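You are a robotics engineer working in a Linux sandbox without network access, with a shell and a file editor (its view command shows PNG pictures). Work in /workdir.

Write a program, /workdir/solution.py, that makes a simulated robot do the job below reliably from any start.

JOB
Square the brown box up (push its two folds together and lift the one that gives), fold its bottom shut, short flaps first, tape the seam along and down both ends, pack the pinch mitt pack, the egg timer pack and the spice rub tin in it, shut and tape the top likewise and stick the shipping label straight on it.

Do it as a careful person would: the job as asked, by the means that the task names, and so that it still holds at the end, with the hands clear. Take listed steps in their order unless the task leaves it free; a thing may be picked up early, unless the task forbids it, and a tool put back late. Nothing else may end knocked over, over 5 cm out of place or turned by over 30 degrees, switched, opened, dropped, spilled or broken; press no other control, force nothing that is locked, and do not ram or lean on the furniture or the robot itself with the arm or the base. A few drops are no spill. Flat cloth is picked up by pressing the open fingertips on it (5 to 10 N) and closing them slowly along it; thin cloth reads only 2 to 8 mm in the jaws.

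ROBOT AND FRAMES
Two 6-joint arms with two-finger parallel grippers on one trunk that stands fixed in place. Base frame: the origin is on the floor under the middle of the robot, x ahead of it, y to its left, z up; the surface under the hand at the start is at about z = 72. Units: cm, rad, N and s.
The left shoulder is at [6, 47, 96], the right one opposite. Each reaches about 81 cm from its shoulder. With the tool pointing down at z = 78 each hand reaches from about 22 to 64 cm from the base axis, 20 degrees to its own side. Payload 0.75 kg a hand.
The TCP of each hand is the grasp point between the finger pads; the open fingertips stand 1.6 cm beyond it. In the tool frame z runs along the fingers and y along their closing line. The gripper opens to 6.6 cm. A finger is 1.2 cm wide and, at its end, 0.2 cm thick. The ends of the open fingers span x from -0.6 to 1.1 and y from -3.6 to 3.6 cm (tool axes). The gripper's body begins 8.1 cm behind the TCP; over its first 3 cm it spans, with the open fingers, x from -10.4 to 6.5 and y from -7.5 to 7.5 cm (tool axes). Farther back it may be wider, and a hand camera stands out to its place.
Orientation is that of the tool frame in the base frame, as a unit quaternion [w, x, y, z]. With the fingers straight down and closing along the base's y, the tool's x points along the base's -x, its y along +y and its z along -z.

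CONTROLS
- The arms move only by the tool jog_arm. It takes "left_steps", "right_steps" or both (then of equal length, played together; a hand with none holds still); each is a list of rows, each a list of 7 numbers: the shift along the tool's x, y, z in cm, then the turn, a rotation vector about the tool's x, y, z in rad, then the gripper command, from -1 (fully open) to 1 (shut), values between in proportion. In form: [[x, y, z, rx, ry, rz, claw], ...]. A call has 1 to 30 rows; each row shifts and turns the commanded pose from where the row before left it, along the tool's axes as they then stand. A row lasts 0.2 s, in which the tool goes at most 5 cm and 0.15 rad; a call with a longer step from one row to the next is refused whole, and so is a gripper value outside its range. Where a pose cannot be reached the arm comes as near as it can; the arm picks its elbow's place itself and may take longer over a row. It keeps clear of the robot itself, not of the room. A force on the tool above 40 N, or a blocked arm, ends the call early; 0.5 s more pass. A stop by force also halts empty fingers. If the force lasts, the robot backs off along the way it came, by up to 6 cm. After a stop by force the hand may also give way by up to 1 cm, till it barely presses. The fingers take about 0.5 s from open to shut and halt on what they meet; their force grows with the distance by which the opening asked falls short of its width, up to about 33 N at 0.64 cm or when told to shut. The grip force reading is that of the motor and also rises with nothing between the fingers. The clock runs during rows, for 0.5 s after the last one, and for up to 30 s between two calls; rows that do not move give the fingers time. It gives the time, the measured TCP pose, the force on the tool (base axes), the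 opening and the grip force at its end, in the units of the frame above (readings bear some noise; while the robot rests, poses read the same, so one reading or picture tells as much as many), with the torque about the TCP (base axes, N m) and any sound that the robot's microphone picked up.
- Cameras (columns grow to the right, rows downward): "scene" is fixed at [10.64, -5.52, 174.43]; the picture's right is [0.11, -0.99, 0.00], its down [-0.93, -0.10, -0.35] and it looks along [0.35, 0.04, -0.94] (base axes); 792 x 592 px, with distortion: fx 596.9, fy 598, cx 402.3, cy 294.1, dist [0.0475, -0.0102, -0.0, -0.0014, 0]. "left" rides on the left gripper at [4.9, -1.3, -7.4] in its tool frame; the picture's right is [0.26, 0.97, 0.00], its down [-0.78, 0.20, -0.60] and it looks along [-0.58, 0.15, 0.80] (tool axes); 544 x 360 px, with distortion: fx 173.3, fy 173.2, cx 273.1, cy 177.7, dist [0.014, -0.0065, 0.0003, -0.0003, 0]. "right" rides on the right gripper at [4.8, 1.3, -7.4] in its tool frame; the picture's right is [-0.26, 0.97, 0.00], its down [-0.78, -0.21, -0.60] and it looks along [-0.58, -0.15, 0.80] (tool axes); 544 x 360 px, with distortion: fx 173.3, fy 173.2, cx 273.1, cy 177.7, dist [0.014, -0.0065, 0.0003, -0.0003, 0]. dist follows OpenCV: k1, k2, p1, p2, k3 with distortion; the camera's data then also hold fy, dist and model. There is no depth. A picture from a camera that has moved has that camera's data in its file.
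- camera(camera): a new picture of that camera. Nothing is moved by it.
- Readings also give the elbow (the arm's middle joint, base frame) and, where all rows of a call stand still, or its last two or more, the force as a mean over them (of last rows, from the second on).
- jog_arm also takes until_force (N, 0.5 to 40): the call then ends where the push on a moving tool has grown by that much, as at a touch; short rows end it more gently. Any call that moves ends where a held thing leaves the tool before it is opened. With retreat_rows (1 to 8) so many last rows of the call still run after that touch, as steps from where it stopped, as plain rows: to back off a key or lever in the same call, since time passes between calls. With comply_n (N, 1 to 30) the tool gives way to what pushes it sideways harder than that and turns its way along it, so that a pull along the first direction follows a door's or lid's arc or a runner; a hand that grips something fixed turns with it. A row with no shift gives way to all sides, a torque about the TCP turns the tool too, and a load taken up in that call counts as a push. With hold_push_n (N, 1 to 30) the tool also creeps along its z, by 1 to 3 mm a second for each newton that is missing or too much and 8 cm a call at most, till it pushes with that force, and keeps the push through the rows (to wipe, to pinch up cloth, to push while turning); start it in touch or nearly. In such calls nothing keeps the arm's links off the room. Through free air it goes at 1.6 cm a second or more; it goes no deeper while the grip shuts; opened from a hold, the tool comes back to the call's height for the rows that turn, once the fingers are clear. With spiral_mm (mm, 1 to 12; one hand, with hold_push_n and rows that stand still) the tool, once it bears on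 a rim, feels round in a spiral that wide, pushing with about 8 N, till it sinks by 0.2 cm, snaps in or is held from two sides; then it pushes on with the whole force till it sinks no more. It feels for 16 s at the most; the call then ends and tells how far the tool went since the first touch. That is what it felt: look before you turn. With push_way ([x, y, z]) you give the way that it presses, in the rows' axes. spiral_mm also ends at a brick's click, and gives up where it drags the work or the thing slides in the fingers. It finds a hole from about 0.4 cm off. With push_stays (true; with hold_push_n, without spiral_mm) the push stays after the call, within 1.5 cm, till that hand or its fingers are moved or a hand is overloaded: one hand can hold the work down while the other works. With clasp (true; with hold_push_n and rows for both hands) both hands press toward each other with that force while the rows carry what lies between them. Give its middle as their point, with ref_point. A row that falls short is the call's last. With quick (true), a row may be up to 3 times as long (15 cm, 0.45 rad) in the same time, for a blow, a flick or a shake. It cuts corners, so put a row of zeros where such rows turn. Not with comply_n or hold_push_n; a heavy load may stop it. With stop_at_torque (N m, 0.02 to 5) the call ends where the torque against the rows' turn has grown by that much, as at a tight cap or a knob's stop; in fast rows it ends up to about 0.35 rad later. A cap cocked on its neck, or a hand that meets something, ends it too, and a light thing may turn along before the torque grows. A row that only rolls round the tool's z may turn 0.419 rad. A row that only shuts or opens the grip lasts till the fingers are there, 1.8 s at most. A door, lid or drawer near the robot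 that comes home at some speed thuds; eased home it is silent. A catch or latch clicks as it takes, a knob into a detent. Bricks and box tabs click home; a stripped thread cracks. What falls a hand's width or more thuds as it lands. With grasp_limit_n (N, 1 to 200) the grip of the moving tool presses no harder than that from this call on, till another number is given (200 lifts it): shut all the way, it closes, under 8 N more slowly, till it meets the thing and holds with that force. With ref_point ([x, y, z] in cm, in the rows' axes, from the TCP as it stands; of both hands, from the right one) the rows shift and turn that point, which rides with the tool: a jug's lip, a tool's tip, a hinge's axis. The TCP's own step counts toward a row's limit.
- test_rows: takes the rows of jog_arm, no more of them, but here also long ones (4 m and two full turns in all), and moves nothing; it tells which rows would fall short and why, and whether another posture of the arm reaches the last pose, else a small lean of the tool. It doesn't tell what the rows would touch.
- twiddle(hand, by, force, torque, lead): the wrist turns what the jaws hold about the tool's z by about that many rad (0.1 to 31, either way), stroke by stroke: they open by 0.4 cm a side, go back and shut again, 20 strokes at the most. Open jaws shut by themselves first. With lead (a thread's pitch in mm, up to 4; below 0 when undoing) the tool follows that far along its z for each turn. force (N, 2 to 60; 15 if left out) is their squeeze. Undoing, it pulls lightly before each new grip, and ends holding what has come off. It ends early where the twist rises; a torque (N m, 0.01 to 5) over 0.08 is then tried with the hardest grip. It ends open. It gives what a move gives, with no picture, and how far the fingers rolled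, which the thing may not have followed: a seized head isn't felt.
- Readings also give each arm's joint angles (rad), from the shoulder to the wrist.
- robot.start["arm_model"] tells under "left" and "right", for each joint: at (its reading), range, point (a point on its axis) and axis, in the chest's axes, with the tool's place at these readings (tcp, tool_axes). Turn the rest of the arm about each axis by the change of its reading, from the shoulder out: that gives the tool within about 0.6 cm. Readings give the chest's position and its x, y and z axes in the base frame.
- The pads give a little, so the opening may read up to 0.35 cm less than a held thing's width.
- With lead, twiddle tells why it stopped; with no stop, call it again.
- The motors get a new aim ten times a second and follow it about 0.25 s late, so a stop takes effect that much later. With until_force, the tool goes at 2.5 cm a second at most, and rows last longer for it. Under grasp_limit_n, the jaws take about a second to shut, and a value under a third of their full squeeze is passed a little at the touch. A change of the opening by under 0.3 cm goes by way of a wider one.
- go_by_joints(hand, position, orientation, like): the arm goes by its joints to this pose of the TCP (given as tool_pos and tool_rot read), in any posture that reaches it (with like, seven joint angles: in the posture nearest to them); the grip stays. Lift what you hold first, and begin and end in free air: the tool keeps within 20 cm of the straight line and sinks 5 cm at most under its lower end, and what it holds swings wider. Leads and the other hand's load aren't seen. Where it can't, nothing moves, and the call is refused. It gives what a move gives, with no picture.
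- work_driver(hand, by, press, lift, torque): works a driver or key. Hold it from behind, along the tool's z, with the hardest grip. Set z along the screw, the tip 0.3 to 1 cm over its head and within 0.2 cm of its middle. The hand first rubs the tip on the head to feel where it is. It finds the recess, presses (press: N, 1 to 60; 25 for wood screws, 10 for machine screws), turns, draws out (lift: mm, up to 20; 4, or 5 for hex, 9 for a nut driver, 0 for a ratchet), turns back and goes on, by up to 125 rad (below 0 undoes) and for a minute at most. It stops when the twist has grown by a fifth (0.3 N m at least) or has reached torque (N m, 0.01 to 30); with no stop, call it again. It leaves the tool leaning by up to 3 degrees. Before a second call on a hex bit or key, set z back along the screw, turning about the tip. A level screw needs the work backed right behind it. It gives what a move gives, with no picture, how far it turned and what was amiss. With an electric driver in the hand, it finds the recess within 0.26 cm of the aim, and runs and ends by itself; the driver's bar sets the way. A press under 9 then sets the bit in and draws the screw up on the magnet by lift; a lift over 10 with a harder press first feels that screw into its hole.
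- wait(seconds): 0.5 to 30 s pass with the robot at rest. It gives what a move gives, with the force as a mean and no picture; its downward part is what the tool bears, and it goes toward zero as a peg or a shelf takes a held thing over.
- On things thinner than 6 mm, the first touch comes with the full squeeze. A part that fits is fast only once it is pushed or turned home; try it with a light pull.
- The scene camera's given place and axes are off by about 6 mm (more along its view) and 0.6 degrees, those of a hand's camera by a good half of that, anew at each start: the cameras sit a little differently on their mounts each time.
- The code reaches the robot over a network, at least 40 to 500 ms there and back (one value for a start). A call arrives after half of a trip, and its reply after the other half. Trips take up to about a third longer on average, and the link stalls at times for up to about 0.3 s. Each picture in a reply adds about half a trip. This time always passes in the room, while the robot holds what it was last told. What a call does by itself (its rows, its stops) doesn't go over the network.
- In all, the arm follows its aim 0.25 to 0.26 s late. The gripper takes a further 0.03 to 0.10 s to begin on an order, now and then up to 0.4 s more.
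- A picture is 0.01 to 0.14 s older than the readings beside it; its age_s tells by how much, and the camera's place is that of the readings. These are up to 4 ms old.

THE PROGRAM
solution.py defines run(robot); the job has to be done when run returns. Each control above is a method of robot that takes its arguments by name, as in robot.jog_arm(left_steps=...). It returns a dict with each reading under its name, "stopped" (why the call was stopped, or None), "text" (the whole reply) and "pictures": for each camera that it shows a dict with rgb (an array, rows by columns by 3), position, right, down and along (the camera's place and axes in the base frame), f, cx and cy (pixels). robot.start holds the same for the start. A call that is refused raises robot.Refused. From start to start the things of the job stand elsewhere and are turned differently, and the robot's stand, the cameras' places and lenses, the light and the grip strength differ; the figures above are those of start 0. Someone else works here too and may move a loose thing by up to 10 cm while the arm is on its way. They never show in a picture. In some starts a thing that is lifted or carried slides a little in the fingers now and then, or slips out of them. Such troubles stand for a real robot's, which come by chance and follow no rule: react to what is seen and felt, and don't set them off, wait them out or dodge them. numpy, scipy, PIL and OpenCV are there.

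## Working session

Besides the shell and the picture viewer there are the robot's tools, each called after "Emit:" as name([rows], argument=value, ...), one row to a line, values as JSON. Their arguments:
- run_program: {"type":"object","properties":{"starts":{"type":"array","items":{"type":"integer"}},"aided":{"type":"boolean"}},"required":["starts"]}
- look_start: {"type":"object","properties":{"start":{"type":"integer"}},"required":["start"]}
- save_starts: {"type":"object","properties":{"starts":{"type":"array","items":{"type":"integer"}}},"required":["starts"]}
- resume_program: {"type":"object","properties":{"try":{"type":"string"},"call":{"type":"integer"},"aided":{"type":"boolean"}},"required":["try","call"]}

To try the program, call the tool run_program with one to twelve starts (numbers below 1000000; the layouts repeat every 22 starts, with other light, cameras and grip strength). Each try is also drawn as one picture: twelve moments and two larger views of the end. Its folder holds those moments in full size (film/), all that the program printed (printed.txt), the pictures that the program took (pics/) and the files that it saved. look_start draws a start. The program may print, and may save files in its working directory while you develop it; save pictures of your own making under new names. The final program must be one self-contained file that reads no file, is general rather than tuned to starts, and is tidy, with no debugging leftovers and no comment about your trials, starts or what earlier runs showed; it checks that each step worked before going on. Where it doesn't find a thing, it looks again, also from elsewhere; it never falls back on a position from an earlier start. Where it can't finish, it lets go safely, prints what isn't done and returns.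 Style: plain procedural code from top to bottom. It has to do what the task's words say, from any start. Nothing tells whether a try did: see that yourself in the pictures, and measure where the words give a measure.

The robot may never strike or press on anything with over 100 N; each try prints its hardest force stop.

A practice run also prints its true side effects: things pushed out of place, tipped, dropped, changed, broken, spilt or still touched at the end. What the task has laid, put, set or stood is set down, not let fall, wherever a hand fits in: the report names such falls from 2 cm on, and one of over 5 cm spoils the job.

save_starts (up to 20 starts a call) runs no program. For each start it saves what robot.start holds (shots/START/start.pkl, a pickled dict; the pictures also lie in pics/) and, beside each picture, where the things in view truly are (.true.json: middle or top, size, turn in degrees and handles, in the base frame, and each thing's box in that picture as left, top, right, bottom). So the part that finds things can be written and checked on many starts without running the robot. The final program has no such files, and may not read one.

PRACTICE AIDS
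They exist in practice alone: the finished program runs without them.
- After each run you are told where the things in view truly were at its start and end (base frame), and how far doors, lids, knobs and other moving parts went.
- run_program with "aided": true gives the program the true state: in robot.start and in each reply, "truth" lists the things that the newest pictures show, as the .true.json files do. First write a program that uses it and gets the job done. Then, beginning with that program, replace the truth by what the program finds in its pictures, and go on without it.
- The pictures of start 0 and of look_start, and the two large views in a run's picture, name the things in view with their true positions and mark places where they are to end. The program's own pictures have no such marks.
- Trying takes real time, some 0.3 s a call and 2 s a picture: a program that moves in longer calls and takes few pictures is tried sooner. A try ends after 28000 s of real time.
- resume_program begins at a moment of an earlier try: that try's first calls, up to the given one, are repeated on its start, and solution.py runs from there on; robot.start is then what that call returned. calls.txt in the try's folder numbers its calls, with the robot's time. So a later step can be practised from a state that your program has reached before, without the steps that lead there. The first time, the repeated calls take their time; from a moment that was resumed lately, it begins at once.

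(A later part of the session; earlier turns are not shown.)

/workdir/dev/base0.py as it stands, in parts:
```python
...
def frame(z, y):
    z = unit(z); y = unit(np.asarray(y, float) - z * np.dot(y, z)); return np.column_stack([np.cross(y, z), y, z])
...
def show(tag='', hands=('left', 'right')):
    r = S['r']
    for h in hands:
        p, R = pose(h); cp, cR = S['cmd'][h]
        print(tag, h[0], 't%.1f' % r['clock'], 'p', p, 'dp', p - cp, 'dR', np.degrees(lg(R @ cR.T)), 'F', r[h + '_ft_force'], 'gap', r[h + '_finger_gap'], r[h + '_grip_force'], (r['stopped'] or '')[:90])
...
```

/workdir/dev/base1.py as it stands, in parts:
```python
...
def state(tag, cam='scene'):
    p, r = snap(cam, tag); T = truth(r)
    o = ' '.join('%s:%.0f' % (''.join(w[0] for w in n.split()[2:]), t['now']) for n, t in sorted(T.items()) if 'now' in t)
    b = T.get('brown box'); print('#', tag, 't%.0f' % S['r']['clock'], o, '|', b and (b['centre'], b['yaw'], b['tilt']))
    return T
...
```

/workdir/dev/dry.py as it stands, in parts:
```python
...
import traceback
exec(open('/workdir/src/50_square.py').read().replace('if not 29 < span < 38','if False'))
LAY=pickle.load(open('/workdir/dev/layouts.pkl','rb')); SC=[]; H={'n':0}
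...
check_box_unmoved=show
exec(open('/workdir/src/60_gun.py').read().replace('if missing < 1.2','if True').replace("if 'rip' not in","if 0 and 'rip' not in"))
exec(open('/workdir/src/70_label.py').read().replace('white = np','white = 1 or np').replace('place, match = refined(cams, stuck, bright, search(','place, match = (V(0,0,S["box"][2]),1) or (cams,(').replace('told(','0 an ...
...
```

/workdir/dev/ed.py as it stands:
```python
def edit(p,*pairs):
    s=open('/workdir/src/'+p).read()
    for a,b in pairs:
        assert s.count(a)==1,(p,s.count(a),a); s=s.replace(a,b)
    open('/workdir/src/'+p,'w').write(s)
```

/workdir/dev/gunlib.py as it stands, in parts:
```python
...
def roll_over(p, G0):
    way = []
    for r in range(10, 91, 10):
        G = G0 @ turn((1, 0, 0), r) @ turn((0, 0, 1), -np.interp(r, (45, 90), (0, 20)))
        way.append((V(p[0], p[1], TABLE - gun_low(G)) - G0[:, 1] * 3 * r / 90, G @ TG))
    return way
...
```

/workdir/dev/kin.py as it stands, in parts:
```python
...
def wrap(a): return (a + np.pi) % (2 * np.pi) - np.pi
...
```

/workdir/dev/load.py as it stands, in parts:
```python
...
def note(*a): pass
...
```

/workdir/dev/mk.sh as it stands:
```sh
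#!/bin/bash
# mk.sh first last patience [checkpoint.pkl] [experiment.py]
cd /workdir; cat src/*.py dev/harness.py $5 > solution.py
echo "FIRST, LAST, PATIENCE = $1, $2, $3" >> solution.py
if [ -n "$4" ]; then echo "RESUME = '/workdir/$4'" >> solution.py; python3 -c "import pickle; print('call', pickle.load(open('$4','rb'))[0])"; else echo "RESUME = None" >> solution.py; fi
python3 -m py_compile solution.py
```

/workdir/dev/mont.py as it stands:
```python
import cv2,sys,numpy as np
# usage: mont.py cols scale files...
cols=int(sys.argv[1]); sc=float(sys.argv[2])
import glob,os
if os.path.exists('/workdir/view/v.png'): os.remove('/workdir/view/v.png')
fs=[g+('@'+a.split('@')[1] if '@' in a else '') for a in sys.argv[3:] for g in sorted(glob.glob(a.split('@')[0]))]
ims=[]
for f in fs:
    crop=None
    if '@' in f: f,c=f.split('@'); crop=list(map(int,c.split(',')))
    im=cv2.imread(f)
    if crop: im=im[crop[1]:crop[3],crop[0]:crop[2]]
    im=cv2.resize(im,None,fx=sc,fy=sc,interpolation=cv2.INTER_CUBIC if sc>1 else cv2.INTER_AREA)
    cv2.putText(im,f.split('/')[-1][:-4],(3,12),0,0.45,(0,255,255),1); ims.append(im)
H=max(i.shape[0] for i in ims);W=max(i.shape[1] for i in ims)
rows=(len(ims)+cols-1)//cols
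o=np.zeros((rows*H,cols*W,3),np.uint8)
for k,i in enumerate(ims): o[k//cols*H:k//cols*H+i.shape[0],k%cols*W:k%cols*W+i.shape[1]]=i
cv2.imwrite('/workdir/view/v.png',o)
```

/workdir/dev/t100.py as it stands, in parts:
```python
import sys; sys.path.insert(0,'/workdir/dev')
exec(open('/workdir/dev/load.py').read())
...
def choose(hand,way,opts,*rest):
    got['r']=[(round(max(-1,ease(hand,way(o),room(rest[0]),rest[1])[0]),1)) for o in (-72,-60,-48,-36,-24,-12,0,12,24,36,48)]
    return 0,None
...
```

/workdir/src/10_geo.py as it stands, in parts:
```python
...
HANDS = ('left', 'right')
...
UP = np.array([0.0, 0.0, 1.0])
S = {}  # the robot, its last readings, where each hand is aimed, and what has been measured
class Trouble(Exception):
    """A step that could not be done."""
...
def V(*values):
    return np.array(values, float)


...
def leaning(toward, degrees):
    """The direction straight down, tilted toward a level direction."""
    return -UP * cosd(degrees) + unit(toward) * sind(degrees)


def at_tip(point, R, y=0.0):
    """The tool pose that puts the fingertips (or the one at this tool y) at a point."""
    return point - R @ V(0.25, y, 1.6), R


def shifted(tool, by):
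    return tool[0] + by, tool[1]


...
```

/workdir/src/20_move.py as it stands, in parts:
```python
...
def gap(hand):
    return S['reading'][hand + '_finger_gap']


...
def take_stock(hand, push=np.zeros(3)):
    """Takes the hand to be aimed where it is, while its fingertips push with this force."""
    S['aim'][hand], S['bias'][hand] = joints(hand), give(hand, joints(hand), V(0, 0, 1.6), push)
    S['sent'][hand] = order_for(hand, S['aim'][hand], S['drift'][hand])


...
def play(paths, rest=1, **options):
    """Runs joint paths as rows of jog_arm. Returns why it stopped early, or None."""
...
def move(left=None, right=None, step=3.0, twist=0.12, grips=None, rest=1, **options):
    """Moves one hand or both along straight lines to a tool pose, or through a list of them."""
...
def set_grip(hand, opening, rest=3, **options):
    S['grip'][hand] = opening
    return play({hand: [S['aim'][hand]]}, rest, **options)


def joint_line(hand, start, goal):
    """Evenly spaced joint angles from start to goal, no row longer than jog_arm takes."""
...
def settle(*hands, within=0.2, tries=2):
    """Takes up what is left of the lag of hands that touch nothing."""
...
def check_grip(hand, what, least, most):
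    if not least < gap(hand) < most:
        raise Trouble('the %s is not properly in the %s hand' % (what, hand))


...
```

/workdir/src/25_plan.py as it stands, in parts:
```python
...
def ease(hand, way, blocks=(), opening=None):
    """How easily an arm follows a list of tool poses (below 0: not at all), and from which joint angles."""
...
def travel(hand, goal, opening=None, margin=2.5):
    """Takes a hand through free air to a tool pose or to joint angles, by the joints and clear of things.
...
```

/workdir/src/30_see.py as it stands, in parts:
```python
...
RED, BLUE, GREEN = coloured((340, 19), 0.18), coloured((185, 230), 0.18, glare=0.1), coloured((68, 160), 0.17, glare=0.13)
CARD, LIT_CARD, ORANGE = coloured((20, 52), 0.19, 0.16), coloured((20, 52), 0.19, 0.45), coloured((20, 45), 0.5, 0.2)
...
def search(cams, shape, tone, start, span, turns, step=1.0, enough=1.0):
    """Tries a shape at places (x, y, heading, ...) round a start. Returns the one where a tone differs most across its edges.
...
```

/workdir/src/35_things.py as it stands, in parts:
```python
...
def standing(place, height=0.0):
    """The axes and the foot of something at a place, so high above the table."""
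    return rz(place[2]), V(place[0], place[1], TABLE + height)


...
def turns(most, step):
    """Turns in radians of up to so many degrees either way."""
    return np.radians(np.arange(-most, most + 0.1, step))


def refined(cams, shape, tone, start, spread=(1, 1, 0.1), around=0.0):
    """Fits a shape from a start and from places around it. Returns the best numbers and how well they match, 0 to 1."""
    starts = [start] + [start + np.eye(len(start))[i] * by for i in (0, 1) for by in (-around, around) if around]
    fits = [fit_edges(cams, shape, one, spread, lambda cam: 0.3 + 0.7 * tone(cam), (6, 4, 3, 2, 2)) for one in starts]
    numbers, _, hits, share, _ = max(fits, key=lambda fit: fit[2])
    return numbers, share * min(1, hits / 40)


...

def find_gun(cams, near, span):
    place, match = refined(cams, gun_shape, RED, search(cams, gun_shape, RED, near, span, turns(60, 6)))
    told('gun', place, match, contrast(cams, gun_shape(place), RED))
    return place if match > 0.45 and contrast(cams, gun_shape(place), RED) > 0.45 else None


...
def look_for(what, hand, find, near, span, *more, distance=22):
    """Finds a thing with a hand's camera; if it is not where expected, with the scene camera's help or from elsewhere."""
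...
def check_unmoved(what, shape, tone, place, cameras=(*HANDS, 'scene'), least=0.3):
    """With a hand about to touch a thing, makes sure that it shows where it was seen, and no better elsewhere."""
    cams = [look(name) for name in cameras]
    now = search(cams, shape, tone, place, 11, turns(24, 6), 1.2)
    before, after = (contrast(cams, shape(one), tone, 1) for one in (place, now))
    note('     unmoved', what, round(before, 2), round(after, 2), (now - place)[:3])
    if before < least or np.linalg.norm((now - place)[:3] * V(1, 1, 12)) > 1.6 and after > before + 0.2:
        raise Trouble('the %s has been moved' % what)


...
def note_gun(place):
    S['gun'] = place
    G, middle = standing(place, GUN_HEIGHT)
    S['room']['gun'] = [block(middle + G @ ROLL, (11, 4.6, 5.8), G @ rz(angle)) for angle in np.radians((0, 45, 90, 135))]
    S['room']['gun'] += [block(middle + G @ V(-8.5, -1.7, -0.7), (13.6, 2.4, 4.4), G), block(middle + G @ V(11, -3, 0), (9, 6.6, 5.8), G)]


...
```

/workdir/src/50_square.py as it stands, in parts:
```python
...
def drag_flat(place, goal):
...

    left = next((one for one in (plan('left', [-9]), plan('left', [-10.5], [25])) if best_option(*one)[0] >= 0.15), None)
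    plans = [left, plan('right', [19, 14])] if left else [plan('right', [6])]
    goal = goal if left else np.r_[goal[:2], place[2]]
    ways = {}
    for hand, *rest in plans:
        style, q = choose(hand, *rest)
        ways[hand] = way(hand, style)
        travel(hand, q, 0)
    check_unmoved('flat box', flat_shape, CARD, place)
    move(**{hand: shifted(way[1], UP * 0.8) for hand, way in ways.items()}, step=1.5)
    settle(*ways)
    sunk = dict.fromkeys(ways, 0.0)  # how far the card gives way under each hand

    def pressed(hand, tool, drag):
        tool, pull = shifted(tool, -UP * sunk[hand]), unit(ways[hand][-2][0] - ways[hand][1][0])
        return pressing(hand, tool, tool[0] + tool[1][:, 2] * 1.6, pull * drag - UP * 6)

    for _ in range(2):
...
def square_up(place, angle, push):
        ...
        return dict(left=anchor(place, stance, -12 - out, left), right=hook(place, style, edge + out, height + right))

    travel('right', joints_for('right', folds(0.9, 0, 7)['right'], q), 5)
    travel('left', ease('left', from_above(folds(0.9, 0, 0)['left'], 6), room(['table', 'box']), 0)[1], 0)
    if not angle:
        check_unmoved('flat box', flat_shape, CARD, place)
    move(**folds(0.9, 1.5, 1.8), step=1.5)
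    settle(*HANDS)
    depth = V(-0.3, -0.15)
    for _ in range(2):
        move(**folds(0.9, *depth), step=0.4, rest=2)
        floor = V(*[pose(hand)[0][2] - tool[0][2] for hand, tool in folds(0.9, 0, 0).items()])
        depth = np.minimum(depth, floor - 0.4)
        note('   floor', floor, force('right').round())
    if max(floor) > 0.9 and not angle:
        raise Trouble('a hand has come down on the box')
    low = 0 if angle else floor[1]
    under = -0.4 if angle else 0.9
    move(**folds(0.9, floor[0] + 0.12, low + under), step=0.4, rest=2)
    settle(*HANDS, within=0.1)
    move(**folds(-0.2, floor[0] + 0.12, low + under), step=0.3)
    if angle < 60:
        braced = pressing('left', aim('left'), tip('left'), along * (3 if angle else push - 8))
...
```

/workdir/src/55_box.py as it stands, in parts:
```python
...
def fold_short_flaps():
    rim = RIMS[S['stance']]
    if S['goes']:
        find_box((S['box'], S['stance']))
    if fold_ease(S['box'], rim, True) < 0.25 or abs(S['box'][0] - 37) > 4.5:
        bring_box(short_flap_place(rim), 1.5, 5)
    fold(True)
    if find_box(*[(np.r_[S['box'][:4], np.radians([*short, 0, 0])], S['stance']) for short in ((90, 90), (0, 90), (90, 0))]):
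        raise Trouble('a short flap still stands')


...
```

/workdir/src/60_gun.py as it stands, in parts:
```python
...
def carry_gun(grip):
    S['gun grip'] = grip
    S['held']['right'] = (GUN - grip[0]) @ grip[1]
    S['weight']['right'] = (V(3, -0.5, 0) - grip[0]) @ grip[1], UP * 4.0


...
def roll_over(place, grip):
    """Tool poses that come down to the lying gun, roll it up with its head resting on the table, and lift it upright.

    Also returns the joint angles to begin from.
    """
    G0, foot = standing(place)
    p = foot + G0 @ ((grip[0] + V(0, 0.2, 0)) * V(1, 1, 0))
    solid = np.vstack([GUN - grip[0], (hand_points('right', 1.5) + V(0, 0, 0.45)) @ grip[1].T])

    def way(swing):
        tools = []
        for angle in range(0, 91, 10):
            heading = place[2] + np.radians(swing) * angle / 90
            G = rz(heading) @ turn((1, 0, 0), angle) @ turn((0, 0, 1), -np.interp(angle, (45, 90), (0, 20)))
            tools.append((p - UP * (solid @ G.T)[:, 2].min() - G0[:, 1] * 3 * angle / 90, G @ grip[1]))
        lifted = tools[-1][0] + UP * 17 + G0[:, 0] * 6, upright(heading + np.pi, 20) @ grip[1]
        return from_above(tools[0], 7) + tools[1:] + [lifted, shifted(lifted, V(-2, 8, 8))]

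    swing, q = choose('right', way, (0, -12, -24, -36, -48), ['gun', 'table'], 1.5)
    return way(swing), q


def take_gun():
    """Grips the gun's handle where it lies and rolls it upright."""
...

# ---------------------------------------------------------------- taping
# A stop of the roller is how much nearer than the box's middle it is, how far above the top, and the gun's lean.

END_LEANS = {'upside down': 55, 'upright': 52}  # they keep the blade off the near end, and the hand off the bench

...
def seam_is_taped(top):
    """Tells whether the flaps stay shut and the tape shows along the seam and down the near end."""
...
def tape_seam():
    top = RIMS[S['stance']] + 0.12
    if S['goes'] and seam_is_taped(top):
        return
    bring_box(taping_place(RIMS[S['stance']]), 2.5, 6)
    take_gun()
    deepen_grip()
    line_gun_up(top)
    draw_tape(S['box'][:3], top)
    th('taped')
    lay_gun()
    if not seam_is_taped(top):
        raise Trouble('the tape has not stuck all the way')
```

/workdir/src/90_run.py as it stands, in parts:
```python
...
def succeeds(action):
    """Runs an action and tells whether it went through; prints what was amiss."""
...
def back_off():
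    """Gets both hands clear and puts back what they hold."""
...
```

```bash
cd /workdir; python3 - <<'E'
import sys; sys.path.insert(0,'/workdir/dev')
from ed import edit
edit('35_things.py',
("""def find_gun(cams, near, span):
    place, match = refined(cams, gun_shape, RED, search(cams, gun_shape, RED, near, span, turns(60, 6)))""",
"""def find_gun(cams, near, span, most=60):
    place, match = refined(cams, gun_shape, RED, search(cams, gun_shape, RED, near, span, turns(most, 6)))"""),
('''    """With a hand about to touch a thing, makes sure that it shows where it was seen, and no better elsewhere."""
''','''    """With a hand about to touch a thing, makes sure that it shows where it was seen, and no better elsewhere.

    The hands may hide much of it, so less is asked once it has been looked for anew.
    """
'''),
("""    if before < least or np.linalg.norm((now - place)[:3] * V(1, 1, 12)) > 1.6 and after > before + 0.2:
""","""    elsewhere = np.linalg.norm((now - place)[:3] * V(1, 1, 12)) > 1.6 + S['goes'] and after > before + 0.2 + 0.1 * S['goes']
    if elsewhere or before < least - 0.15 * S['goes']:
"""))
edit('50_square.py',
("""        travel(hand, q, 0)
    check_unmoved('flat box', flat_shape, CARD, place)""","""        travel(hand, q, 0)
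    check_unmoved('flat box', flat_shape, CARD, place, least=0.15)"""),
("""        check_unmoved('flat box', flat_shape, CARD, place)
""","""        check_unmoved('flat box', flat_shape, CARD, place, least=0.15)
"""),
("""    depth = V(-0.3, -0.15)
    for _ in range(2):""","""    depth = V(0.3, 0.6)
    for _ in range(4):"""),
("""        depth = np.minimum(depth, floor - 0.4)""","""        depth = np.minimum(depth, floor - V(0.4, 0.35))"""),
("""max(floor) > 0.9 and""","""max(floor) > 0.9 + 0.2 * S['goes'] and"""))
edit('60_gun.py',
("(0, -12, -24, -36, -48), ['gun'","(0, -12, 12, -24, 24, -36, 36, -48, -60), ['gun'"),
("""

# ---------------------------------------------------------------- taping
""",'''

def fetch_gun():
    """Finds the gun wherever it has come to lie, and slides it back to its place by the handle, stroke by stroke."""
    def way(style):
        share, lean, side = style
        stands = [standing(S['gun'] + by * share * k / 8) for k in range(9)]
        tools = [at_tip(foot + G @ V(-7, -1.7, 0.9), frame(leaning(G[:, 0], lean), G[:, 1] * side)) for G, foot in stands]
        return [shifted(tools[0], UP * 9), *tools, shifted(tools[-1], UP * 9)]

    for _ in range(5):
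        note_gun(look_for('tape gun', 'right', find_gun, S['gun'], 22, 180, distance=30))
        note_gun(look_for('tape gun', 'right', find_gun, S['gun'], 8))
        by = np.r_[(S['gun place'] - S['gun'])[:2], wrap(S['gun place'][2] - S['gun'][2])]
        if np.hypot(*by[:2]) < 4 and abs(by[2]) < np.radians(20):
            return
        style, q = choose('right', way, list(itertools.product((1, 0.6, 0.3), (0, 15, -15, 30, -30), (1, -1))), ['gun', 'table'], 5.5)
        tools = way(style)
        travel('right', q, 5.5)
        settle('right')
        move(right=tools[1], step=1)
        set_grip('right', 0)
        check_grip('right', 'tape gun', 1.2, 3)
        move(right=tools[2:-1], step=1, twist=0.08)
        set_grip('right', 5.5)
        move(right=tools[-1], step=1.5)
    raise Trouble('the tape gun is not back in its place')


# ---------------------------------------------------------------- taping
'''),
("""    if S['goes'] and seam_is_taped(top):
        return
""","""    if S['goes']:
        succeeds(fetch_gun)
        if seam_is_taped(top):
            return
"""))
E
cat > dev/e64.py <<'E'
def experiment():
    for h in HANDS: take_stock(h)
    S['grip'].update(right=0,left=3)
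    state('a','scene','right','left'); note(H['T'].get('red tape gun'), gap('right')); show('a')
    raise KeyboardInterrupt
E
dev/mk.sh 7 7 2 runs/101_start349/cp_7.pkl dev/e64.py; cat runs/100_start349/calls.txt | sed -n 236,243p
```

```text
call 272
236 566.7 s jog_arm
237 570.5 s jog_arm
238 572.8 s jog_arm
239 577.9 s jog_arm
240 578.7 s jog_arm
241 580.4 s jog_arm
242 583.5 s jog_arm
243 585.0 s jog_arm
```

Emit:
resume_program(try="100_start349", call=239, aided=true)

```text
start 349: the program ran to its end; ended at 575 s after 3 calls; force stops 0; side effects: none; picture: runs/102_start349/film.png
truly, at the start (base frame, cm): brown box middle [41.3, -13.5, 72.2], turned -90.0 degrees; pinch mitt pack middle [43.0, 14.6, 74.4], turned 8.0 degrees; brown box inside top [36.8, -13.5, 80.3], turned -90.0 degrees; egg timer pack middle [41.2, 23.4, 74.2], turned 11.0 degrees; spice rub tin middle [39.4, 32.4, 74.4], turned 11.0 degrees; shipping label middle [64.7, 16.0, 79.5], turned -90.0 degrees; brown box left wall middle [41.3, -9.5, 72.8], turned to 2.0 degrees (shut 90.0, open 0.0); brown box left bottom flap middle [32.6, -9.5, 72.8], turned to 0.0 degrees (shut 90.0, open 0.0); brown box left top flap middle [50.0, -9.5, 72.8], turned to 0.0 degrees (shut 90.0, open 0.0); brown box front bottom flap middle [32.2, -13.5, 72.2], turned to 0.0 degrees (shut 90.0, open 0.0); brown box front top flap middle [50.4, -13.5, 72.2], turned to 0.0 degrees (shut 90.0, open 0.0); prize tray middle [41.2, 23.4, 72.4], turned 11.0 degrees; brown box back wall middle [41.3, -29.5, 73.1], turned to 178.0 degrees (shut 90.0, open 0.0); brown box back bottom flap middle [32.2, -29.5, 73.1], turned to 0.0 degrees (shut 90.0, open 0.0); brown box back top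 flap middle [50.4, -29.5, 73.1], turned to 0.0 degrees (shut 90.0, open 0.0); box leaflet middle [75.3, -16.0, 85.3], turned -90.0 degrees
truly, at the end (base frame, cm): brown box middle [40.4, -23.0, 85.1], turned 2.0 degrees; pinch mitt pack middle [43.0, 14.6, 74.4], turned 8.0 degrees; brown box inside top [40.2, -14.8, 89.6], turned 2.0 degrees; egg timer pack middle [41.2, 23.4, 74.2], turned 11.0 degrees; spice rub tin middle [39.4, 32.4, 74.4], turned 11.0 degrees; shipping label middle [64.7, 16.0, 79.5], turned -90.0 degrees; brown box back bottom flap middle [40.1, -10.7, 90.2], turned to 90.3 degrees (shut 90.0, open 0.0); brown box back wall middle [39.9, -6.6, 85.1], turned to 90.1 degrees (shut 90.0, open 0.0); brown box left bottom flap middle [32.1, -15.1, 89.8], turned to 90.0 degrees (shut 90.0, open 0.0); brown box right bottom flap middle [48.3, -14.6, 89.8], turned to 90.0 degrees (shut 90.0, open 0.0); brown box front bottom flap middle [40.3, -18.9, 90.2], turned to 90.2 degrees (shut 90.0, open 0.0); brown box back top flap middle [39.9, -6.7, 76.0], turned to 1.2 degrees (shut 90.0, open 0.0); brown box left wall middle [28.0, -15.2, 85.1], turned to 89.9 degrees (shut 90.0, open 0.0); brown box right wall middle [52.4, -14.4, 85.1], turned to 89.9 degrees (shut 90.0, open 0.0); brown box left top flap middle [28.0, -15.2, 76.4], turned to 0.0 degrees (shut 90.0, open 0.0); brown box right top flap middle [52.4, -14.4, 76.4], turned to 0.0 degrees (shut 90.0, open 0.0)
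truly, parts that move: brown box left wall turns from 90 (shut) to 0 (open) degrees: 2 at the start, 2 to 135 on the way, 89.9 at the end; brown box left bottom flap turns from 90 (shut) to 0 (open) degrees: 0 at the start, 0 to 136.6 on the way, 90 at the end; brown box left top flap turns from 90 (shut) to 0 (open) degrees: 0 at the start, 0 to 0 on the way, 0 at the end; brown box front bottom flap turns from 90 (shut) to 0 (open) degrees: 0 at the start, -0.4 to 90.3 on the way, 90.2 at the end; brown box front top flap turns from 90 (shut) to 0 (open) degrees: 0 at the start, 0 to 5.3 on the way, 1.4 at the end; brown box back wall turns from 90 (shut) to 0 (open) degrees: 178 at the start, 45 to 178 on the way, 90.1 at the end; brown box back bottom flap turns from 90 (shut) to 0 (open) degrees: 0 at the start, -8.4 to 90.3 on the way, 90.3 at the end; brown box back top flap turns from 90 (shut) to 0 (open) degrees: 0 at the start, -0.3 to 1.9 on the way, 1.2 at the end
```

```bash
cd /workdir; head -5 runs/102_start349/log.txt | cut -c1-400; python3 dev/mont.py 2 0.7 runs/102_start349/027*_*.png
```

```text
# a [275] t574 bbf:90 btf:1 bw:90 fbf:90 ftf:1 lbf:90 ltf:0 lw:90 rbf:90 rtf:0 rw:90 | ([40.4, -23.0, 85.1], 2.0, 90)
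None 0.01
a [275] l tip [39.33  0.87 95.98] lag [0. 0. 0.] [0. 0. 0.] F [ 9. -9. -4.] gap 2.97
a [275] r tip [ 41.02 -45.79 108.61] lag [0. 0. 0.] [0. 0. 0.] F [ 2. -1.  4.] gap 0.01
Traceback (most recent call last):
```

View /workdir/view/v.png

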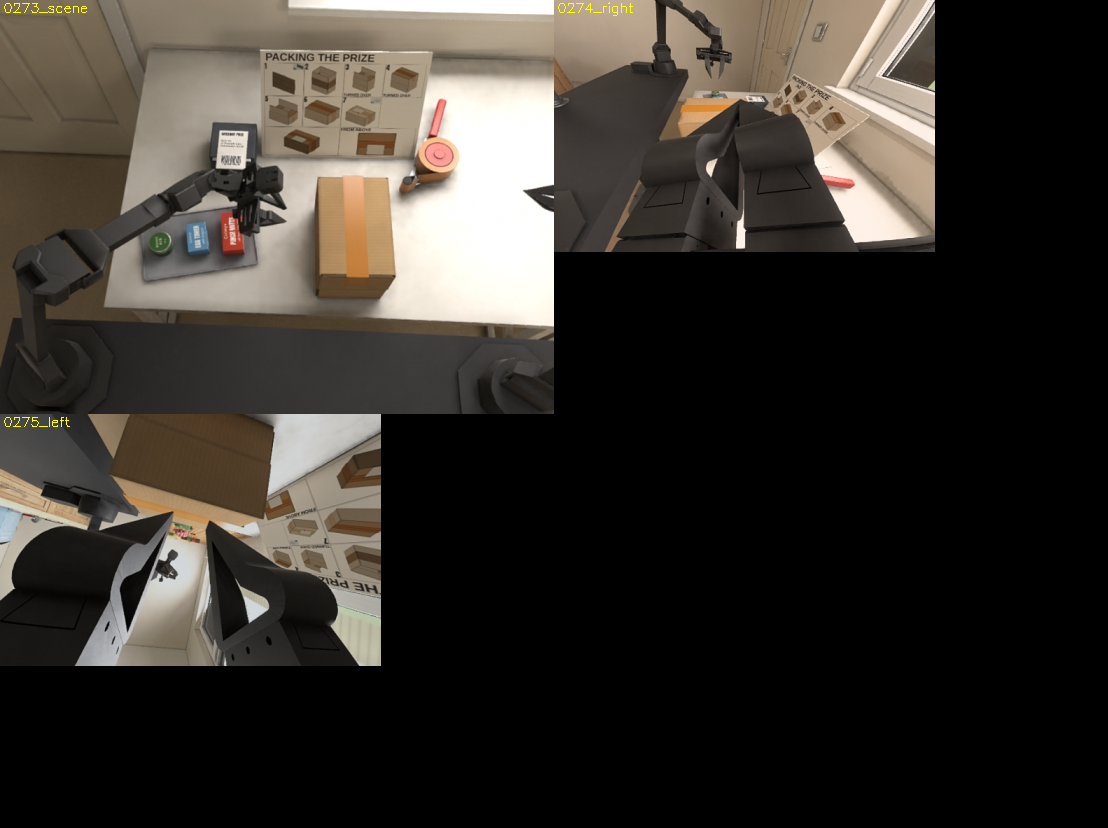

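```bash
cd /workdir; cat > dev/e64.py <<'E'
def experiment():
    S['grip'].update(right=0,left=3); carry_gun(S['gun grip']); del S['room']['gun']; S['watcher']=None
    for h in HANDS: take_stock(h)
    state('a','scene','right','left'); note(H['T'].get('red tape gun'), gap('right')); show('a')
    way = roll_over(S['gun place'], S['gun grip'])[0][:0:-1]
    path = joint_line('right', S['aim']['right'], ease('right', way)[1])
    note(len(path), S['aim']['right'], path[-1])
    for i in range(0,len(path),4):
        note(play({'right': path[i:i+4]})); show('p',['right']); state('p','scene')
    raise KeyboardInterrupt
E
dev/mk.sh 7 7 2 runs/101_start349/cp_7.pkl dev/e64.py
```

```text
call 272
```

Emit:
resume_program(try="100_start349", call=238, aided=true)

```text
start 349: the program ran to its end; ended at 577 s after 11 calls; force stops 0; side effects: parcel gun is still touched; picture: runs/103_start349/film.png
truly, at the start (base frame, cm): brown box middle [41.3, -13.5, 72.2], turned -90.0 degrees; pinch mitt pack middle [43.0, 14.6, 74.4], turned 8.0 degrees; brown box inside top [36.8, -13.5, 80.3], turned -90.0 degrees; egg timer pack middle [41.2, 23.4, 74.2], turned 11.0 degrees; spice rub tin middle [39.4, 32.4, 74.4], turned 11.0 degrees; shipping label middle [64.7, 16.0, 79.5], turned -90.0 degrees; brown box left wall middle [41.3, -9.5, 72.8], turned to 2.0 degrees (shut 90.0, open 0.0); brown box left bottom flap middle [32.6, -9.5, 72.8], turned to 0.0 degrees (shut 90.0, open 0.0); brown box left top flap middle [50.0, -9.5, 72.8], turned to 0.0 degrees (shut 90.0, open 0.0); brown box front bottom flap middle [32.2, -13.5, 72.2], turned to 0.0 degrees (shut 90.0, open 0.0); brown box front top flap middle [50.4, -13.5, 72.2],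 turned to 0.0 degrees (shut 90.0, open 0.0); prize tray middle [41.2, 23.4, 72.4], turned 11.0 degrees; brown box back wall middle [41.3, -29.5, 73.1], turned to 178.0 degrees (shut 90.0, open 0.0); brown box back bottom flap middle [32.2, -29.5, 73.1], turned to 0.0 degrees (shut 90.0, open 0.0); brown box back top flap middle [50.4, -29.5, 73.1], turned to 0.0 degrees (shut 90.0, open 0.0); box leaflet middle [75.3, -16.0, 85.3], turned -90.0 degrees
truly, at the end (base frame, cm): brown box middle [40.4, -23.0, 85.1], turned 2.0 degrees; pinch mitt pack middle [43.0, 14.6, 74.4], turned 8.0 degrees; brown box inside top [40.2, -14.8, 89.6], turned 2.0 degrees; egg timer pack middle [41.2, 23.4, 74.2], turned 11.0 degrees; spice rub tin middle [39.4, 32.4, 74.4], turned 11.0 degrees; shipping label middle [64.7, 16.0, 79.5], turned -90.0 degrees; red tape gun middle [42.8, -52.3, 102.6], turned -13.0 degrees; brown box back bottom flap middle [40.1, -10.7, 90.2], turned to 90.3 degrees (shut 90.0, open 0.0); brown box back wall middle [39.9, -6.6, 85.1], turned to 90.1 degrees (shut 90.0, open 0.0); brown box left bottom flap middle [32.1, -15.1, 89.8], turned to 90.0 degrees (shut 90.0, open 0.0); brown box right bottom flap middle [48.3, -14.6, 89.8], turned to 90.0 degrees (shut 90.0, open 0.0); brown box front bottom flap middle [40.3, -18.9, 90.2], turned to 90.2 degrees (shut 90.0, open 0.0); brown box back top flap middle [39.9, -6.7, 76.0], turned to 1.2 degrees (shut 90.0, open 0.0); brown box left wall middle [28.0, -15.2, 85.1], turned to 89.9 degrees (shut 90.0, open 0.0); brown box right wall middle [52.4, -14.4, 85.1], turned to 89.9 degrees (shut 90.0, open 0.0); brown box left top flap middle [28.0, -15.2, 76.4], turned to 0.0 degrees (shut 90.0, open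 0.0)
truly, parts that move: brown box left wall turns from 90 (shut) to 0 (open) degrees: 2 at the start, 2 to 135 on the way, 89.9 at the end; brown box left bottom flap turns from 90 (shut) to 0 (open) degrees: 0 at the start, 0 to 136.6 on the way, 90 at the end; brown box left top flap turns from 90 (shut) to 0 (open) degrees: 0 at the start, 0 to 0 on the way, 0 at the end; brown box front bottom flap turns from 90 (shut) to 0 (open) degrees: 0 at the start, -0.4 to 90.3 on the way, 90.2 at the end; brown box front top flap turns from 90 (shut) to 0 (open) degrees: 0 at the start, 0 to 5.3 on the way, 1.4 at the end; brown box back wall turns from 90 (shut) to 0 (open) degrees: 178 at the start, 45 to 178 on the way, 90.1 at the end; brown box back bottom flap turns from 90 (shut) to 0 (open) degrees: 0 at the start, -8.4 to 90.3 on the way, 90.3 at the end; brown box back top flap turns from 90 (shut) to 0 (open) degrees: 0 at the start, -0.3 to 1.9 on the way, 1.2 at the end
```

```bash
cd /workdir; grep -v "^# p" runs/103_start349/log.txt | head -24 | cut -c1-300; python3 dev/mont.py 3 0.5 runs/103_start349/02[78]*_*.png
```

```text
# a [275] t569 bbf:90 btf:1 bw:90 fbf:90 ftf:1 lbf:90 ltf:0 lw:90 rbf:90 rw:90 | ([40.4, -23.0, 85.1], 2.0, 90)
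{'name': 'red tape gun', 'centre': [21.8, -14.5, 110.1], 'size': [30.7, 12.5, 5.8], 'yaw': 1.0, 'tilt': 90, 'foot_top_z': [93.5, 126.7], 'handles': [[16.9, -14.6, 118.3]]} 1.34
a [275] l tip [39.38  0.81 95.92] lag [0. 0. 0.] [0. 0. 0.] F [ 11. -12.  -4.] gap 2.97
a [275] r tip [ 17.7   -8.94 115.93] lag [0. 0. 0.] [0. 0. 0.] F [  2.   2. -11.] gap 1.34
   choose right (np.float64(0.94), -12)
14 [ 0.91 -0.45  2.35  1.98  0.73  0.69] [-0.59  0.16  1.99  1.4   1.86  0.57]
None
p [276] r tip [ 29.21 -13.68 114.54] lag [ 0.03 -0.13  0.06] [-0.  0. -0.] F [-8. -3. -6.] gap 1.34
None
p [278] r tip [ 37.88 -24.01 111.93] lag [-0.15 -0.25 -0.12] [-0.  1. -0.] F [-10.   1.  -5.] gap 1.34
None
p [280] r tip [ 41.42 -38.27 109.37] lag [-0.01 -0.28 -0.16] [-0.  0. -0.] F [-9.  4. -3.] gap 1.34
None
p [282] r tip [ 40.36 -45.97 108.4 ] lag [-0.16 -0.27 -0.08] [ 0.  0. -0.] F [-7.  6. -3.] gap 1.34
Traceback (most recent call last):
  File "solution.py", line 2659, in run
    if 'experiment' in globals(): experiment()
                                  ~~~~~~~~~~^^
  File "solution.py", line 2673, in experiment
    raise KeyboardInterrupt
KeyboardInterrupt

END call 283 t577 cpu 1
```

View /workdir/view/v.png

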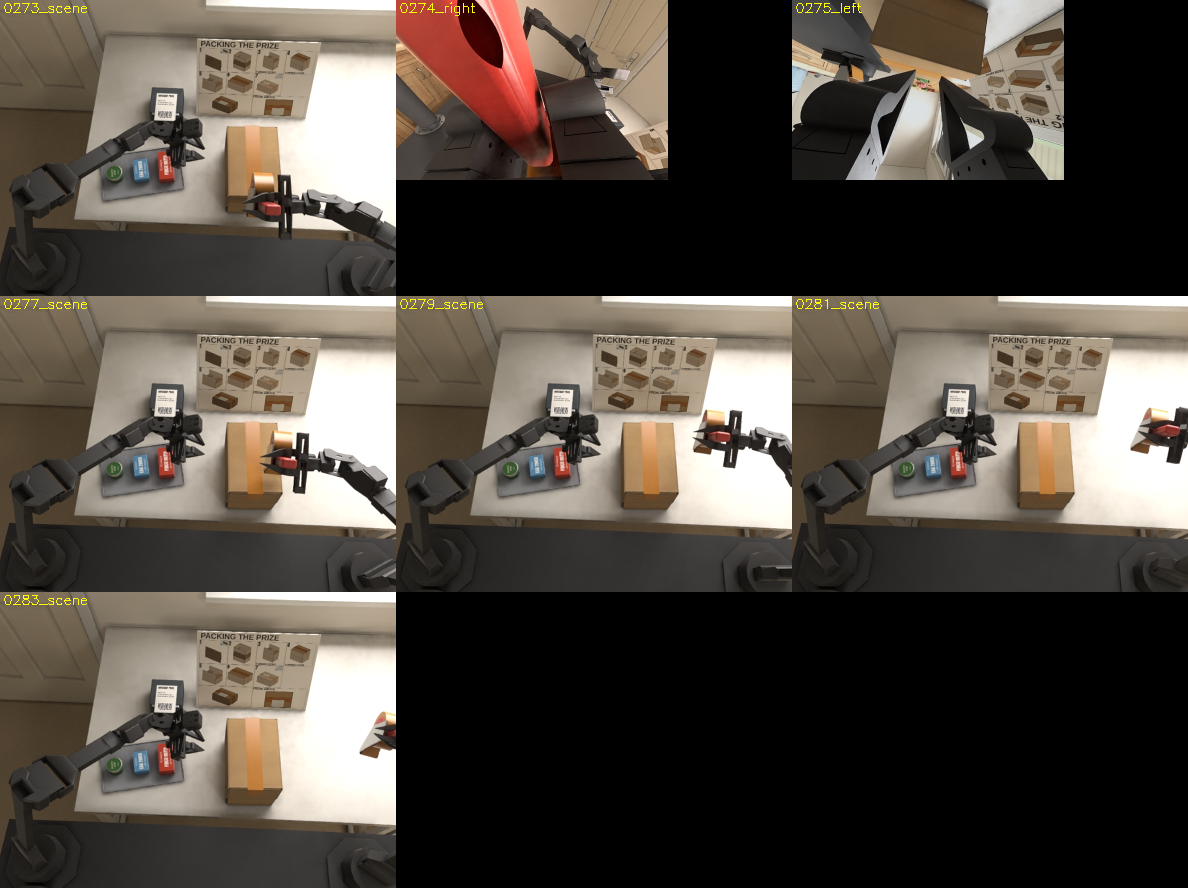

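```bash
cd /workdir; cat > dev/e64.py <<'E'
def experiment():
    S['grip'].update(right=0,left=3); carry_gun(S['gun grip']); del S['room']['gun']; S['watcher']=None; S['put back']['right']=lay_gun
    for h in HANDS: take_stock(h)
    S['goes']=0
    if not succeeds(lay_gun):
        back_off(); S['goes']=1; tape_seam()
    raise KeyboardInterrupt
E
dev/mk.sh 7 7 2 runs/101_start349/cp_7.pkl dev/e64.py
```

```text
call 272
```

Emit:
resume_program(try="100_start349", call=238, aided=true)

```text
start 349: the program ran to its end; ended at 595 s after 9 calls; force stops 0; side effects: none; picture: runs/104_start349/film.png
truly, at the start (base frame, cm): brown box middle [41.3, -13.5, 72.2], turned -90.0 degrees; pinch mitt pack middle [43.0, 14.6, 74.4], turned 8.0 degrees; brown box inside top [36.8, -13.5, 80.3], turned -90.0 degrees; egg timer pack middle [41.2, 23.4, 74.2], turned 11.0 degrees; spice rub tin middle [39.4, 32.4, 74.4], turned 11.0 degrees; shipping label middle [64.7, 16.0, 79.5], turned -90.0 degrees; brown box left wall middle [41.3, -9.5, 72.8], turned to 2.0 degrees (shut 90.0, open 0.0); brown box left bottom flap middle [32.6, -9.5, 72.8], turned to 0.0 degrees (shut 90.0, open 0.0); brown box left top flap middle [50.0, -9.5, 72.8], turned to 0.0 degrees (shut 90.0, open 0.0); brown box front bottom flap middle [32.2, -13.5, 72.2], turned to 0.0 degrees (shut 90.0, open 0.0); brown box front top flap middle [50.4, -13.5, 72.2], turned to 0.0 degrees (shut 90.0, open 0.0); prize tray middle [41.2, 23.4, 72.4], turned 11.0 degrees; brown box back wall middle [41.3, -29.5, 73.1], turned to 178.0 degrees (shut 90.0, open 0.0); brown box back bottom flap middle [32.2, -29.5, 73.1], turned to 0.0 degrees (shut 90.0, open 0.0); brown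 box back top flap middle [50.4, -29.5, 73.1], turned to 0.0 degrees (shut 90.0, open 0.0); box leaflet middle [75.3, -16.0, 85.3], turned -90.0 degrees
truly, at the end (base frame, cm): brown box middle [40.4, -23.0, 85.1], turned 2.0 degrees; pinch mitt pack middle [43.0, 14.6, 74.4], turned 8.0 degrees; brown box inside top [40.2, -14.8, 89.6], turned 2.0 degrees; egg timer pack middle [41.2, 23.4, 74.2], turned 11.0 degrees; spice rub tin middle [39.4, 32.4, 74.4], turned 11.0 degrees; shipping label middle [64.7, 16.0, 79.5], turned -90.0 degrees; brown box back bottom flap middle [40.1, -10.7, 90.2], turned to 90.3 degrees (shut 90.0, open 0.0); brown box back wall middle [39.9, -6.6, 85.1], turned to 90.1 degrees (shut 90.0, open 0.0); brown box left bottom flap middle [32.1, -15.1, 89.8], turned to 90.0 degrees (shut 90.0, open 0.0); brown box right bottom flap middle [48.3, -14.6, 89.8], turned to 90.0 degrees (shut 90.0, open 0.0); brown box front bottom flap middle [40.3, -18.9, 90.2], turned to 90.2 degrees (shut 90.0, open 0.0); brown box back top flap middle [39.9, -6.7, 76.0], turned to 1.2 degrees (shut 90.0, open 0.0); brown box left wall middle [28.0, -15.2, 85.1], turned to 89.9 degrees (shut 90.0, open 0.0); red tape gun middle [42.5, -50.5, 74.9], turned 1.0 degrees; brown box left top flap middle [28.0, -15.2, 76.4], turned to 0.0 degrees (shut 90.0, open 0.0); brown box front top flap middle [40.4, -22.9, 76.0], turned to 1.4 degrees (shut 90.0, open 0.0)
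truly, parts that move: brown box left wall turns from 90 (shut) to 0 (open) degrees: 2 at the start, 2 to 89.9 on the way, 89.9 at the end; brown box left bottom flap turns from 90 (shut) to 0 (open) degrees: 0 at the start, 0 to 90 on the way, 90 at the end; brown box left top flap turns from 90 (shut) to 0 (open) degrees: 0 at the start, 0 to 0 on the way, 0 at the end; brown box front bottom flap turns from 90 (shut) to 0 (open) degrees: 0 at the start, 0 to 90.2 on the way, 90.2 at the end; brown box front top flap turns from 90 (shut) to 0 (open) degrees: 0 at the start, 0 to 1.4 on the way, 1.4 at the end; brown box back wall turns from 90 (shut) to 0 (open) degrees: 178 at the start, 90.1 to 178 on the way, 90.1 at the end; brown box back bottom flap turns from 90 (shut) to 0 (open) degrees: 0 at the start, 0 to 90.3 on the way, 90.3 at the end; brown box back top flap turns from 90 (shut) to 0 (open) degrees: 0 at the start, 0 to 1.2 on the way, 1.2 at the end
```

```bash
cd /workdir; cat runs/104_start349/log.txt | head -40 | cut -c1-250
```

```text
   choose right (np.float64(0.94), -12)
   gun down 0.3
laid [276] r tip [ 35.51 -52.22  72.43] lag [-0.49  0.02 -0.04] [ 0.  1. -0.] F [  9.  -1. -14.] gap 1.27
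   saw [281] gun [ 42.49 -50.87   0.81]  ERR [-0.01 -0.37 -0.19] [0.87 0.83] 
Traceback (most recent call last):
  File "solution.py", line 2659, in run
    if 'experiment' in globals(): experiment()
                                  ~~~~~~~~~~^^
  File "solution.py", line 2670, in experiment
    raise KeyboardInterrupt
KeyboardInterrupt

END call 281 t594 cpu 0
```

Emit:
resume_program(try="100_start349", call=239, aided=true)

```text
start 349: the program ran to its end; ended at 596 s after 9 calls; force stops 0; side effects: none; picture: runs/105_start349/film.png
truly, at the start (base frame, cm): brown box middle [41.3, -13.5, 72.2], turned -90.0 degrees; pinch mitt pack middle [43.0, 14.6, 74.4], turned 8.0 degrees; brown box inside top [36.8, -13.5, 80.3], turned -90.0 degrees; egg timer pack middle [41.2, 23.4, 74.2], turned 11.0 degrees; spice rub tin middle [39.4, 32.4, 74.4], turned 11.0 degrees; shipping label middle [64.7, 16.0, 79.5], turned -90.0 degrees; brown box left wall middle [41.3, -9.5, 72.8], turned to 2.0 degrees (shut 90.0, open 0.0); brown box left bottom flap middle [32.6, -9.5, 72.8], turned to 0.0 degrees (shut 90.0, open 0.0); brown box left top flap middle [50.0, -9.5, 72.8], turned to 0.0 degrees (shut 90.0, open 0.0); brown box front bottom flap middle [32.2, -13.5, 72.2], turned to 0.0 degrees (shut 90.0, open 0.0); brown box front top flap middle [50.4, -13.5, 72.2], turned to 0.0 degrees (shut 90.0, open 0.0); prize tray middle [41.2, 23.4, 72.4], turned 11.0 degrees; brown box back wall middle [41.3, -29.5, 73.1], turned to 178.0 degrees (shut 90.0, open 0.0); brown box back bottom flap middle [32.2, -29.5, 73.1], turned to 0.0 degrees (shut 90.0, open 0.0); brown box back top flap middle [50.4, -29.5, 73.1], turned to 0.0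 degrees (shut 90.0, open 0.0); box leaflet middle [75.3, -16.0, 85.3], turned -90.0 degrees
truly, at the end (base frame, cm): brown box middle [40.4, -23.0, 85.1], turned 2.0 degrees; pinch mitt pack middle [43.0, 14.6, 74.4], turned 8.0 degrees; brown box inside top [40.2, -14.8, 89.6], turned 2.0 degrees; egg timer pack middle [41.2, 23.4, 74.2], turned 11.0 degrees; spice rub tin middle [39.4, 32.4, 74.4], turned 11.0 degrees; shipping label middle [64.7, 16.0, 79.5], turned -90.0 degrees; brown box back bottom flap middle [40.1, -10.7, 90.2], turned to 90.3 degrees (shut 90.0, open 0.0); brown box back wall middle [39.9, -6.6, 85.1], turned to 90.1 degrees (shut 90.0, open 0.0); brown box left bottom flap middle [32.1, -15.1, 89.8], turned to 90.0 degrees (shut 90.0, open 0.0); brown box right bottom flap middle [48.3, -14.6, 89.8], turned to 90.0 degrees (shut 90.0, open 0.0); brown box front bottom flap middle [40.3, -18.9, 90.2], turned to 90.2 degrees (shut 90.0, open 0.0); brown box back top flap middle [39.9, -6.7, 76.0], turned to 1.2 degrees (shut 90.0, open 0.0); red tape gun middle [42.5, -49.9, 74.9], turned -4.0 degrees; brown box left wall middle [28.0, -15.2, 85.1], turned to 89.9 degrees (shut 90.0, open 0.0); brown box right wall middle [52.4, -14.4, 85.1], turned to 89.9 degrees (shut 90.0, open 0.0); brown box left top flap middle [28.0, -15.2, 76.4], turned to 0.0 degrees (shut 90.0, open 0.0)
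truly, parts that move: brown box left wall turns from 90 (shut) to 0 (open) degrees: 2 at the start, 2 to 89.9 on the way, 89.9 at the end; brown box left bottom flap turns from 90 (shut) to 0 (open) degrees: 0 at the start, 0 to 90 on the way, 90 at the end; brown box left top flap turns from 90 (shut) to 0 (open) degrees: 0 at the start, 0 to 0 on the way, 0 at the end; brown box front bottom flap turns from 90 (shut) to 0 (open) degrees: 0 at the start, 0 to 90.2 on the way, 90.2 at the end; brown box front top flap turns from 90 (shut) to 0 (open) degrees: 0 at the start, 0 to 0 on the way, 0 at the end; brown box back wall turns from 90 (shut) to 0 (open) degrees: 178 at the start, 90.1 to 178 on the way, 90.1 at the end; brown box back bottom flap turns from 90 (shut) to 0 (open) degrees: 0 at the start, 0 to 90.3 on the way, 90.3 at the end; brown box back top flap turns from 90 (shut) to 0 (open) degrees: 0 at the start, 0 to 1.2 on the way, 1.2 at the end
```

```bash
cd /workdir; cat runs/105_start349/log.txt | head -40 | cut -c1-330
```

```text
   choose right (np.float64(0.94), -12)
   gun down 0.3
laid [276] r tip [ 35.55 -51.93  72.23] lag [-0.46  0.3  -0.23] [ 1.  0. -1.] F [ 2. -2. 14.] gap 1.34
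   saw [281] gun [ 42.41 -50.14  -3.35]  ERR [-0.09 -0.24  0.65] [0.85 0.88] 
Traceback (most recent call last):
  File "solution.py", line 2659, in run
    if 'experiment' in globals(): experiment()
                                  ~~~~~~~~~~^^
  File "solution.py", line 2670, in experiment
    raise KeyboardInterrupt
KeyboardInterrupt

END call 281 t596 cpu 0
```

```bash
cd /workdir; cat > dev/e64.py <<'E'
def experiment():
    S['grip'].update(right=0,left=3); carry_gun(S['gun grip']); del S['room']['gun']; S['watcher']=None; S['put back']['right']=lay_gun
    for h in HANDS: take_stock(h)
    way = roll_over(S['gun place'], S['gun grip'])[0][:0:-1]
    path = joint_line('right', S['aim']['right'], ease('right', way)[1])
    S['goes']=1
    for k in DROPS:
        if 'right' not in S['held']: take_gun()
        if k: travel('right', path[k])
        set_grip('right', 6.6); set_grip('right', 0); back_off(); state('DROPPED %d' % k, 'scene', 'right'); note(H['T'].get('red tape gun'))
        if not succeeds(fetch_gun): break
    raise KeyboardInterrupt
DROPS=(7,0,13,10,5)
E
dev/mk.sh 7 7 2 runs/101_start349/cp_7.pkl dev/e64.py
```

```text
call 272
```

Emit:
resume_program(try="100_start349", call=238, aided=true)

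```text
start 349: the program ran to its end; ended at 608 s after 18 calls; force stops 0; side effects: none; picture: runs/106_start349/film.png
truly, at the start (base frame, cm): brown box middle [41.3, -13.5, 72.2], turned -90.0 degrees; pinch mitt pack middle [43.0, 14.6, 74.4], turned 8.0 degrees; brown box inside top [36.8, -13.5, 80.3], turned -90.0 degrees; egg timer pack middle [41.2, 23.4, 74.2], turned 11.0 degrees; spice rub tin middle [39.4, 32.4, 74.4], turned 11.0 degrees; shipping label middle [64.7, 16.0, 79.5], turned -90.0 degrees; brown box left wall middle [41.3, -9.5, 72.8], turned to 2.0 degrees (shut 90.0, open 0.0); brown box left bottom flap middle [32.6, -9.5, 72.8], turned to 0.0 degrees (shut 90.0, open 0.0); brown box left top flap middle [50.0, -9.5, 72.8], turned to 0.0 degrees (shut 90.0, open 0.0); brown box front bottom flap middle [32.2, -13.5, 72.2], turned to 0.0 degrees (shut 90.0, open 0.0); brown box front top flap middle [50.4, -13.5, 72.2], turned to 0.0 degrees (shut 90.0, open 0.0); prize tray middle [41.2, 23.4, 72.4], turned 11.0 degrees; brown box back wall middle [41.3, -29.5, 73.1], turned to 178.0 degrees (shut 90.0, open 0.0); brown box back bottom flap middle [32.2, -29.5, 73.1], turned to 0.0 degrees (shut 90.0, open 0.0); brown box back top flap middle [50.4, -29.5, 73.1], turned to 0.0 degrees (shut 90.0, open 0.0); box leaflet middle [75.3, -16.0, 85.3], turned -90.0 degrees
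truly, at the end (base frame, cm): brown box middle [39.9, -17.9, 85.1], turned 4.0 degrees; pinch mitt pack middle [43.0, 14.6, 74.4], turned 8.0 degrees; brown box inside top [39.3, -9.8, 89.6], turned 4.0 degrees; egg timer pack middle [41.2, 23.4, 74.2], turned 11.0 degrees; spice rub tin middle [39.4, 32.4, 74.4], turned 11.0 degrees; shipping label middle [64.7, 16.0, 79.5], turned -90.0 degrees; brown box front bottom flap middle [39.6, -13.9, 90.2], turned to 90.2 degrees (shut 90.0, open 0.0); brown box right bottom flap middle [47.4, -9.3, 89.8], turned to 90.0 degrees (shut 90.0, open 0.0); brown box left bottom flap middle [31.2, -10.3, 89.8], turned to 90.0 degrees (shut 90.0, open 0.0); brown box front top flap middle [39.9, -17.9, 76.0], turned to 0.9 degrees (shut 90.0, open 0.0); red tape gun middle [50.2, -21.3, 74.9], turned -161.0 degrees; brown box back bottom flap middle [39.1, -5.7, 90.2], turned to 90.3 degrees (shut 90.0, open 0.0); brown box right wall middle [51.5, -9.0, 85.1], turned to 89.9 degrees (shut 90.0, open 0.0); brown box left wall middle [27.2, -10.6, 85.1], turned to 89.9 degrees (shut 90.0, open 0.0); brown box back wall middle [38.8, -1.6, 85.1], turned to 90.1 degrees (shut 90.0, open 0.0); brown box left top flap middle [27.2, -10.6, 76.4], turned to 0.0 degrees (shut 90.0, open 0.0)
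truly, parts that move: brown box left wall turns from 90 (shut) to 0 (open) degrees: 2 at the start, 2 to 89.9 on the way, 89.9 at the end; brown box left bottom flap turns from 90 (shut) to 0 (open) degrees: 0 at the start, 0 to 90 on the way, 90 at the end; brown box left top flap turns from 90 (shut) to 0 (open) degrees: 0 at the start, 0 to 0 on the way, 0 at the end; brown box front bottom flap turns from 90 (shut) to 0 (open) degrees: 0 at the start, 0 to 90.2 on the way, 90.2 at the end; brown box front top flap turns from 90 (shut) to 0 (open) degrees: 0 at the start, 0 to 0.9 on the way, 0.9 at the end; brown box back wall turns from 90 (shut) to 0 (open) degrees: 178 at the start, 90.1 to 178 on the way, 90.1 at the end; brown box back bottom flap turns from 90 (shut) to 0 (open) degrees: 0 at the start, 0 to 90.3 on the way, 90.3 at the end; brown box back top flap turns from 90 (shut) to 0 (open) degrees: 0 at the start, 0 to 1.3 on the way, 1.3 at the end
Trouble: the right hand has no way to do the next step
```

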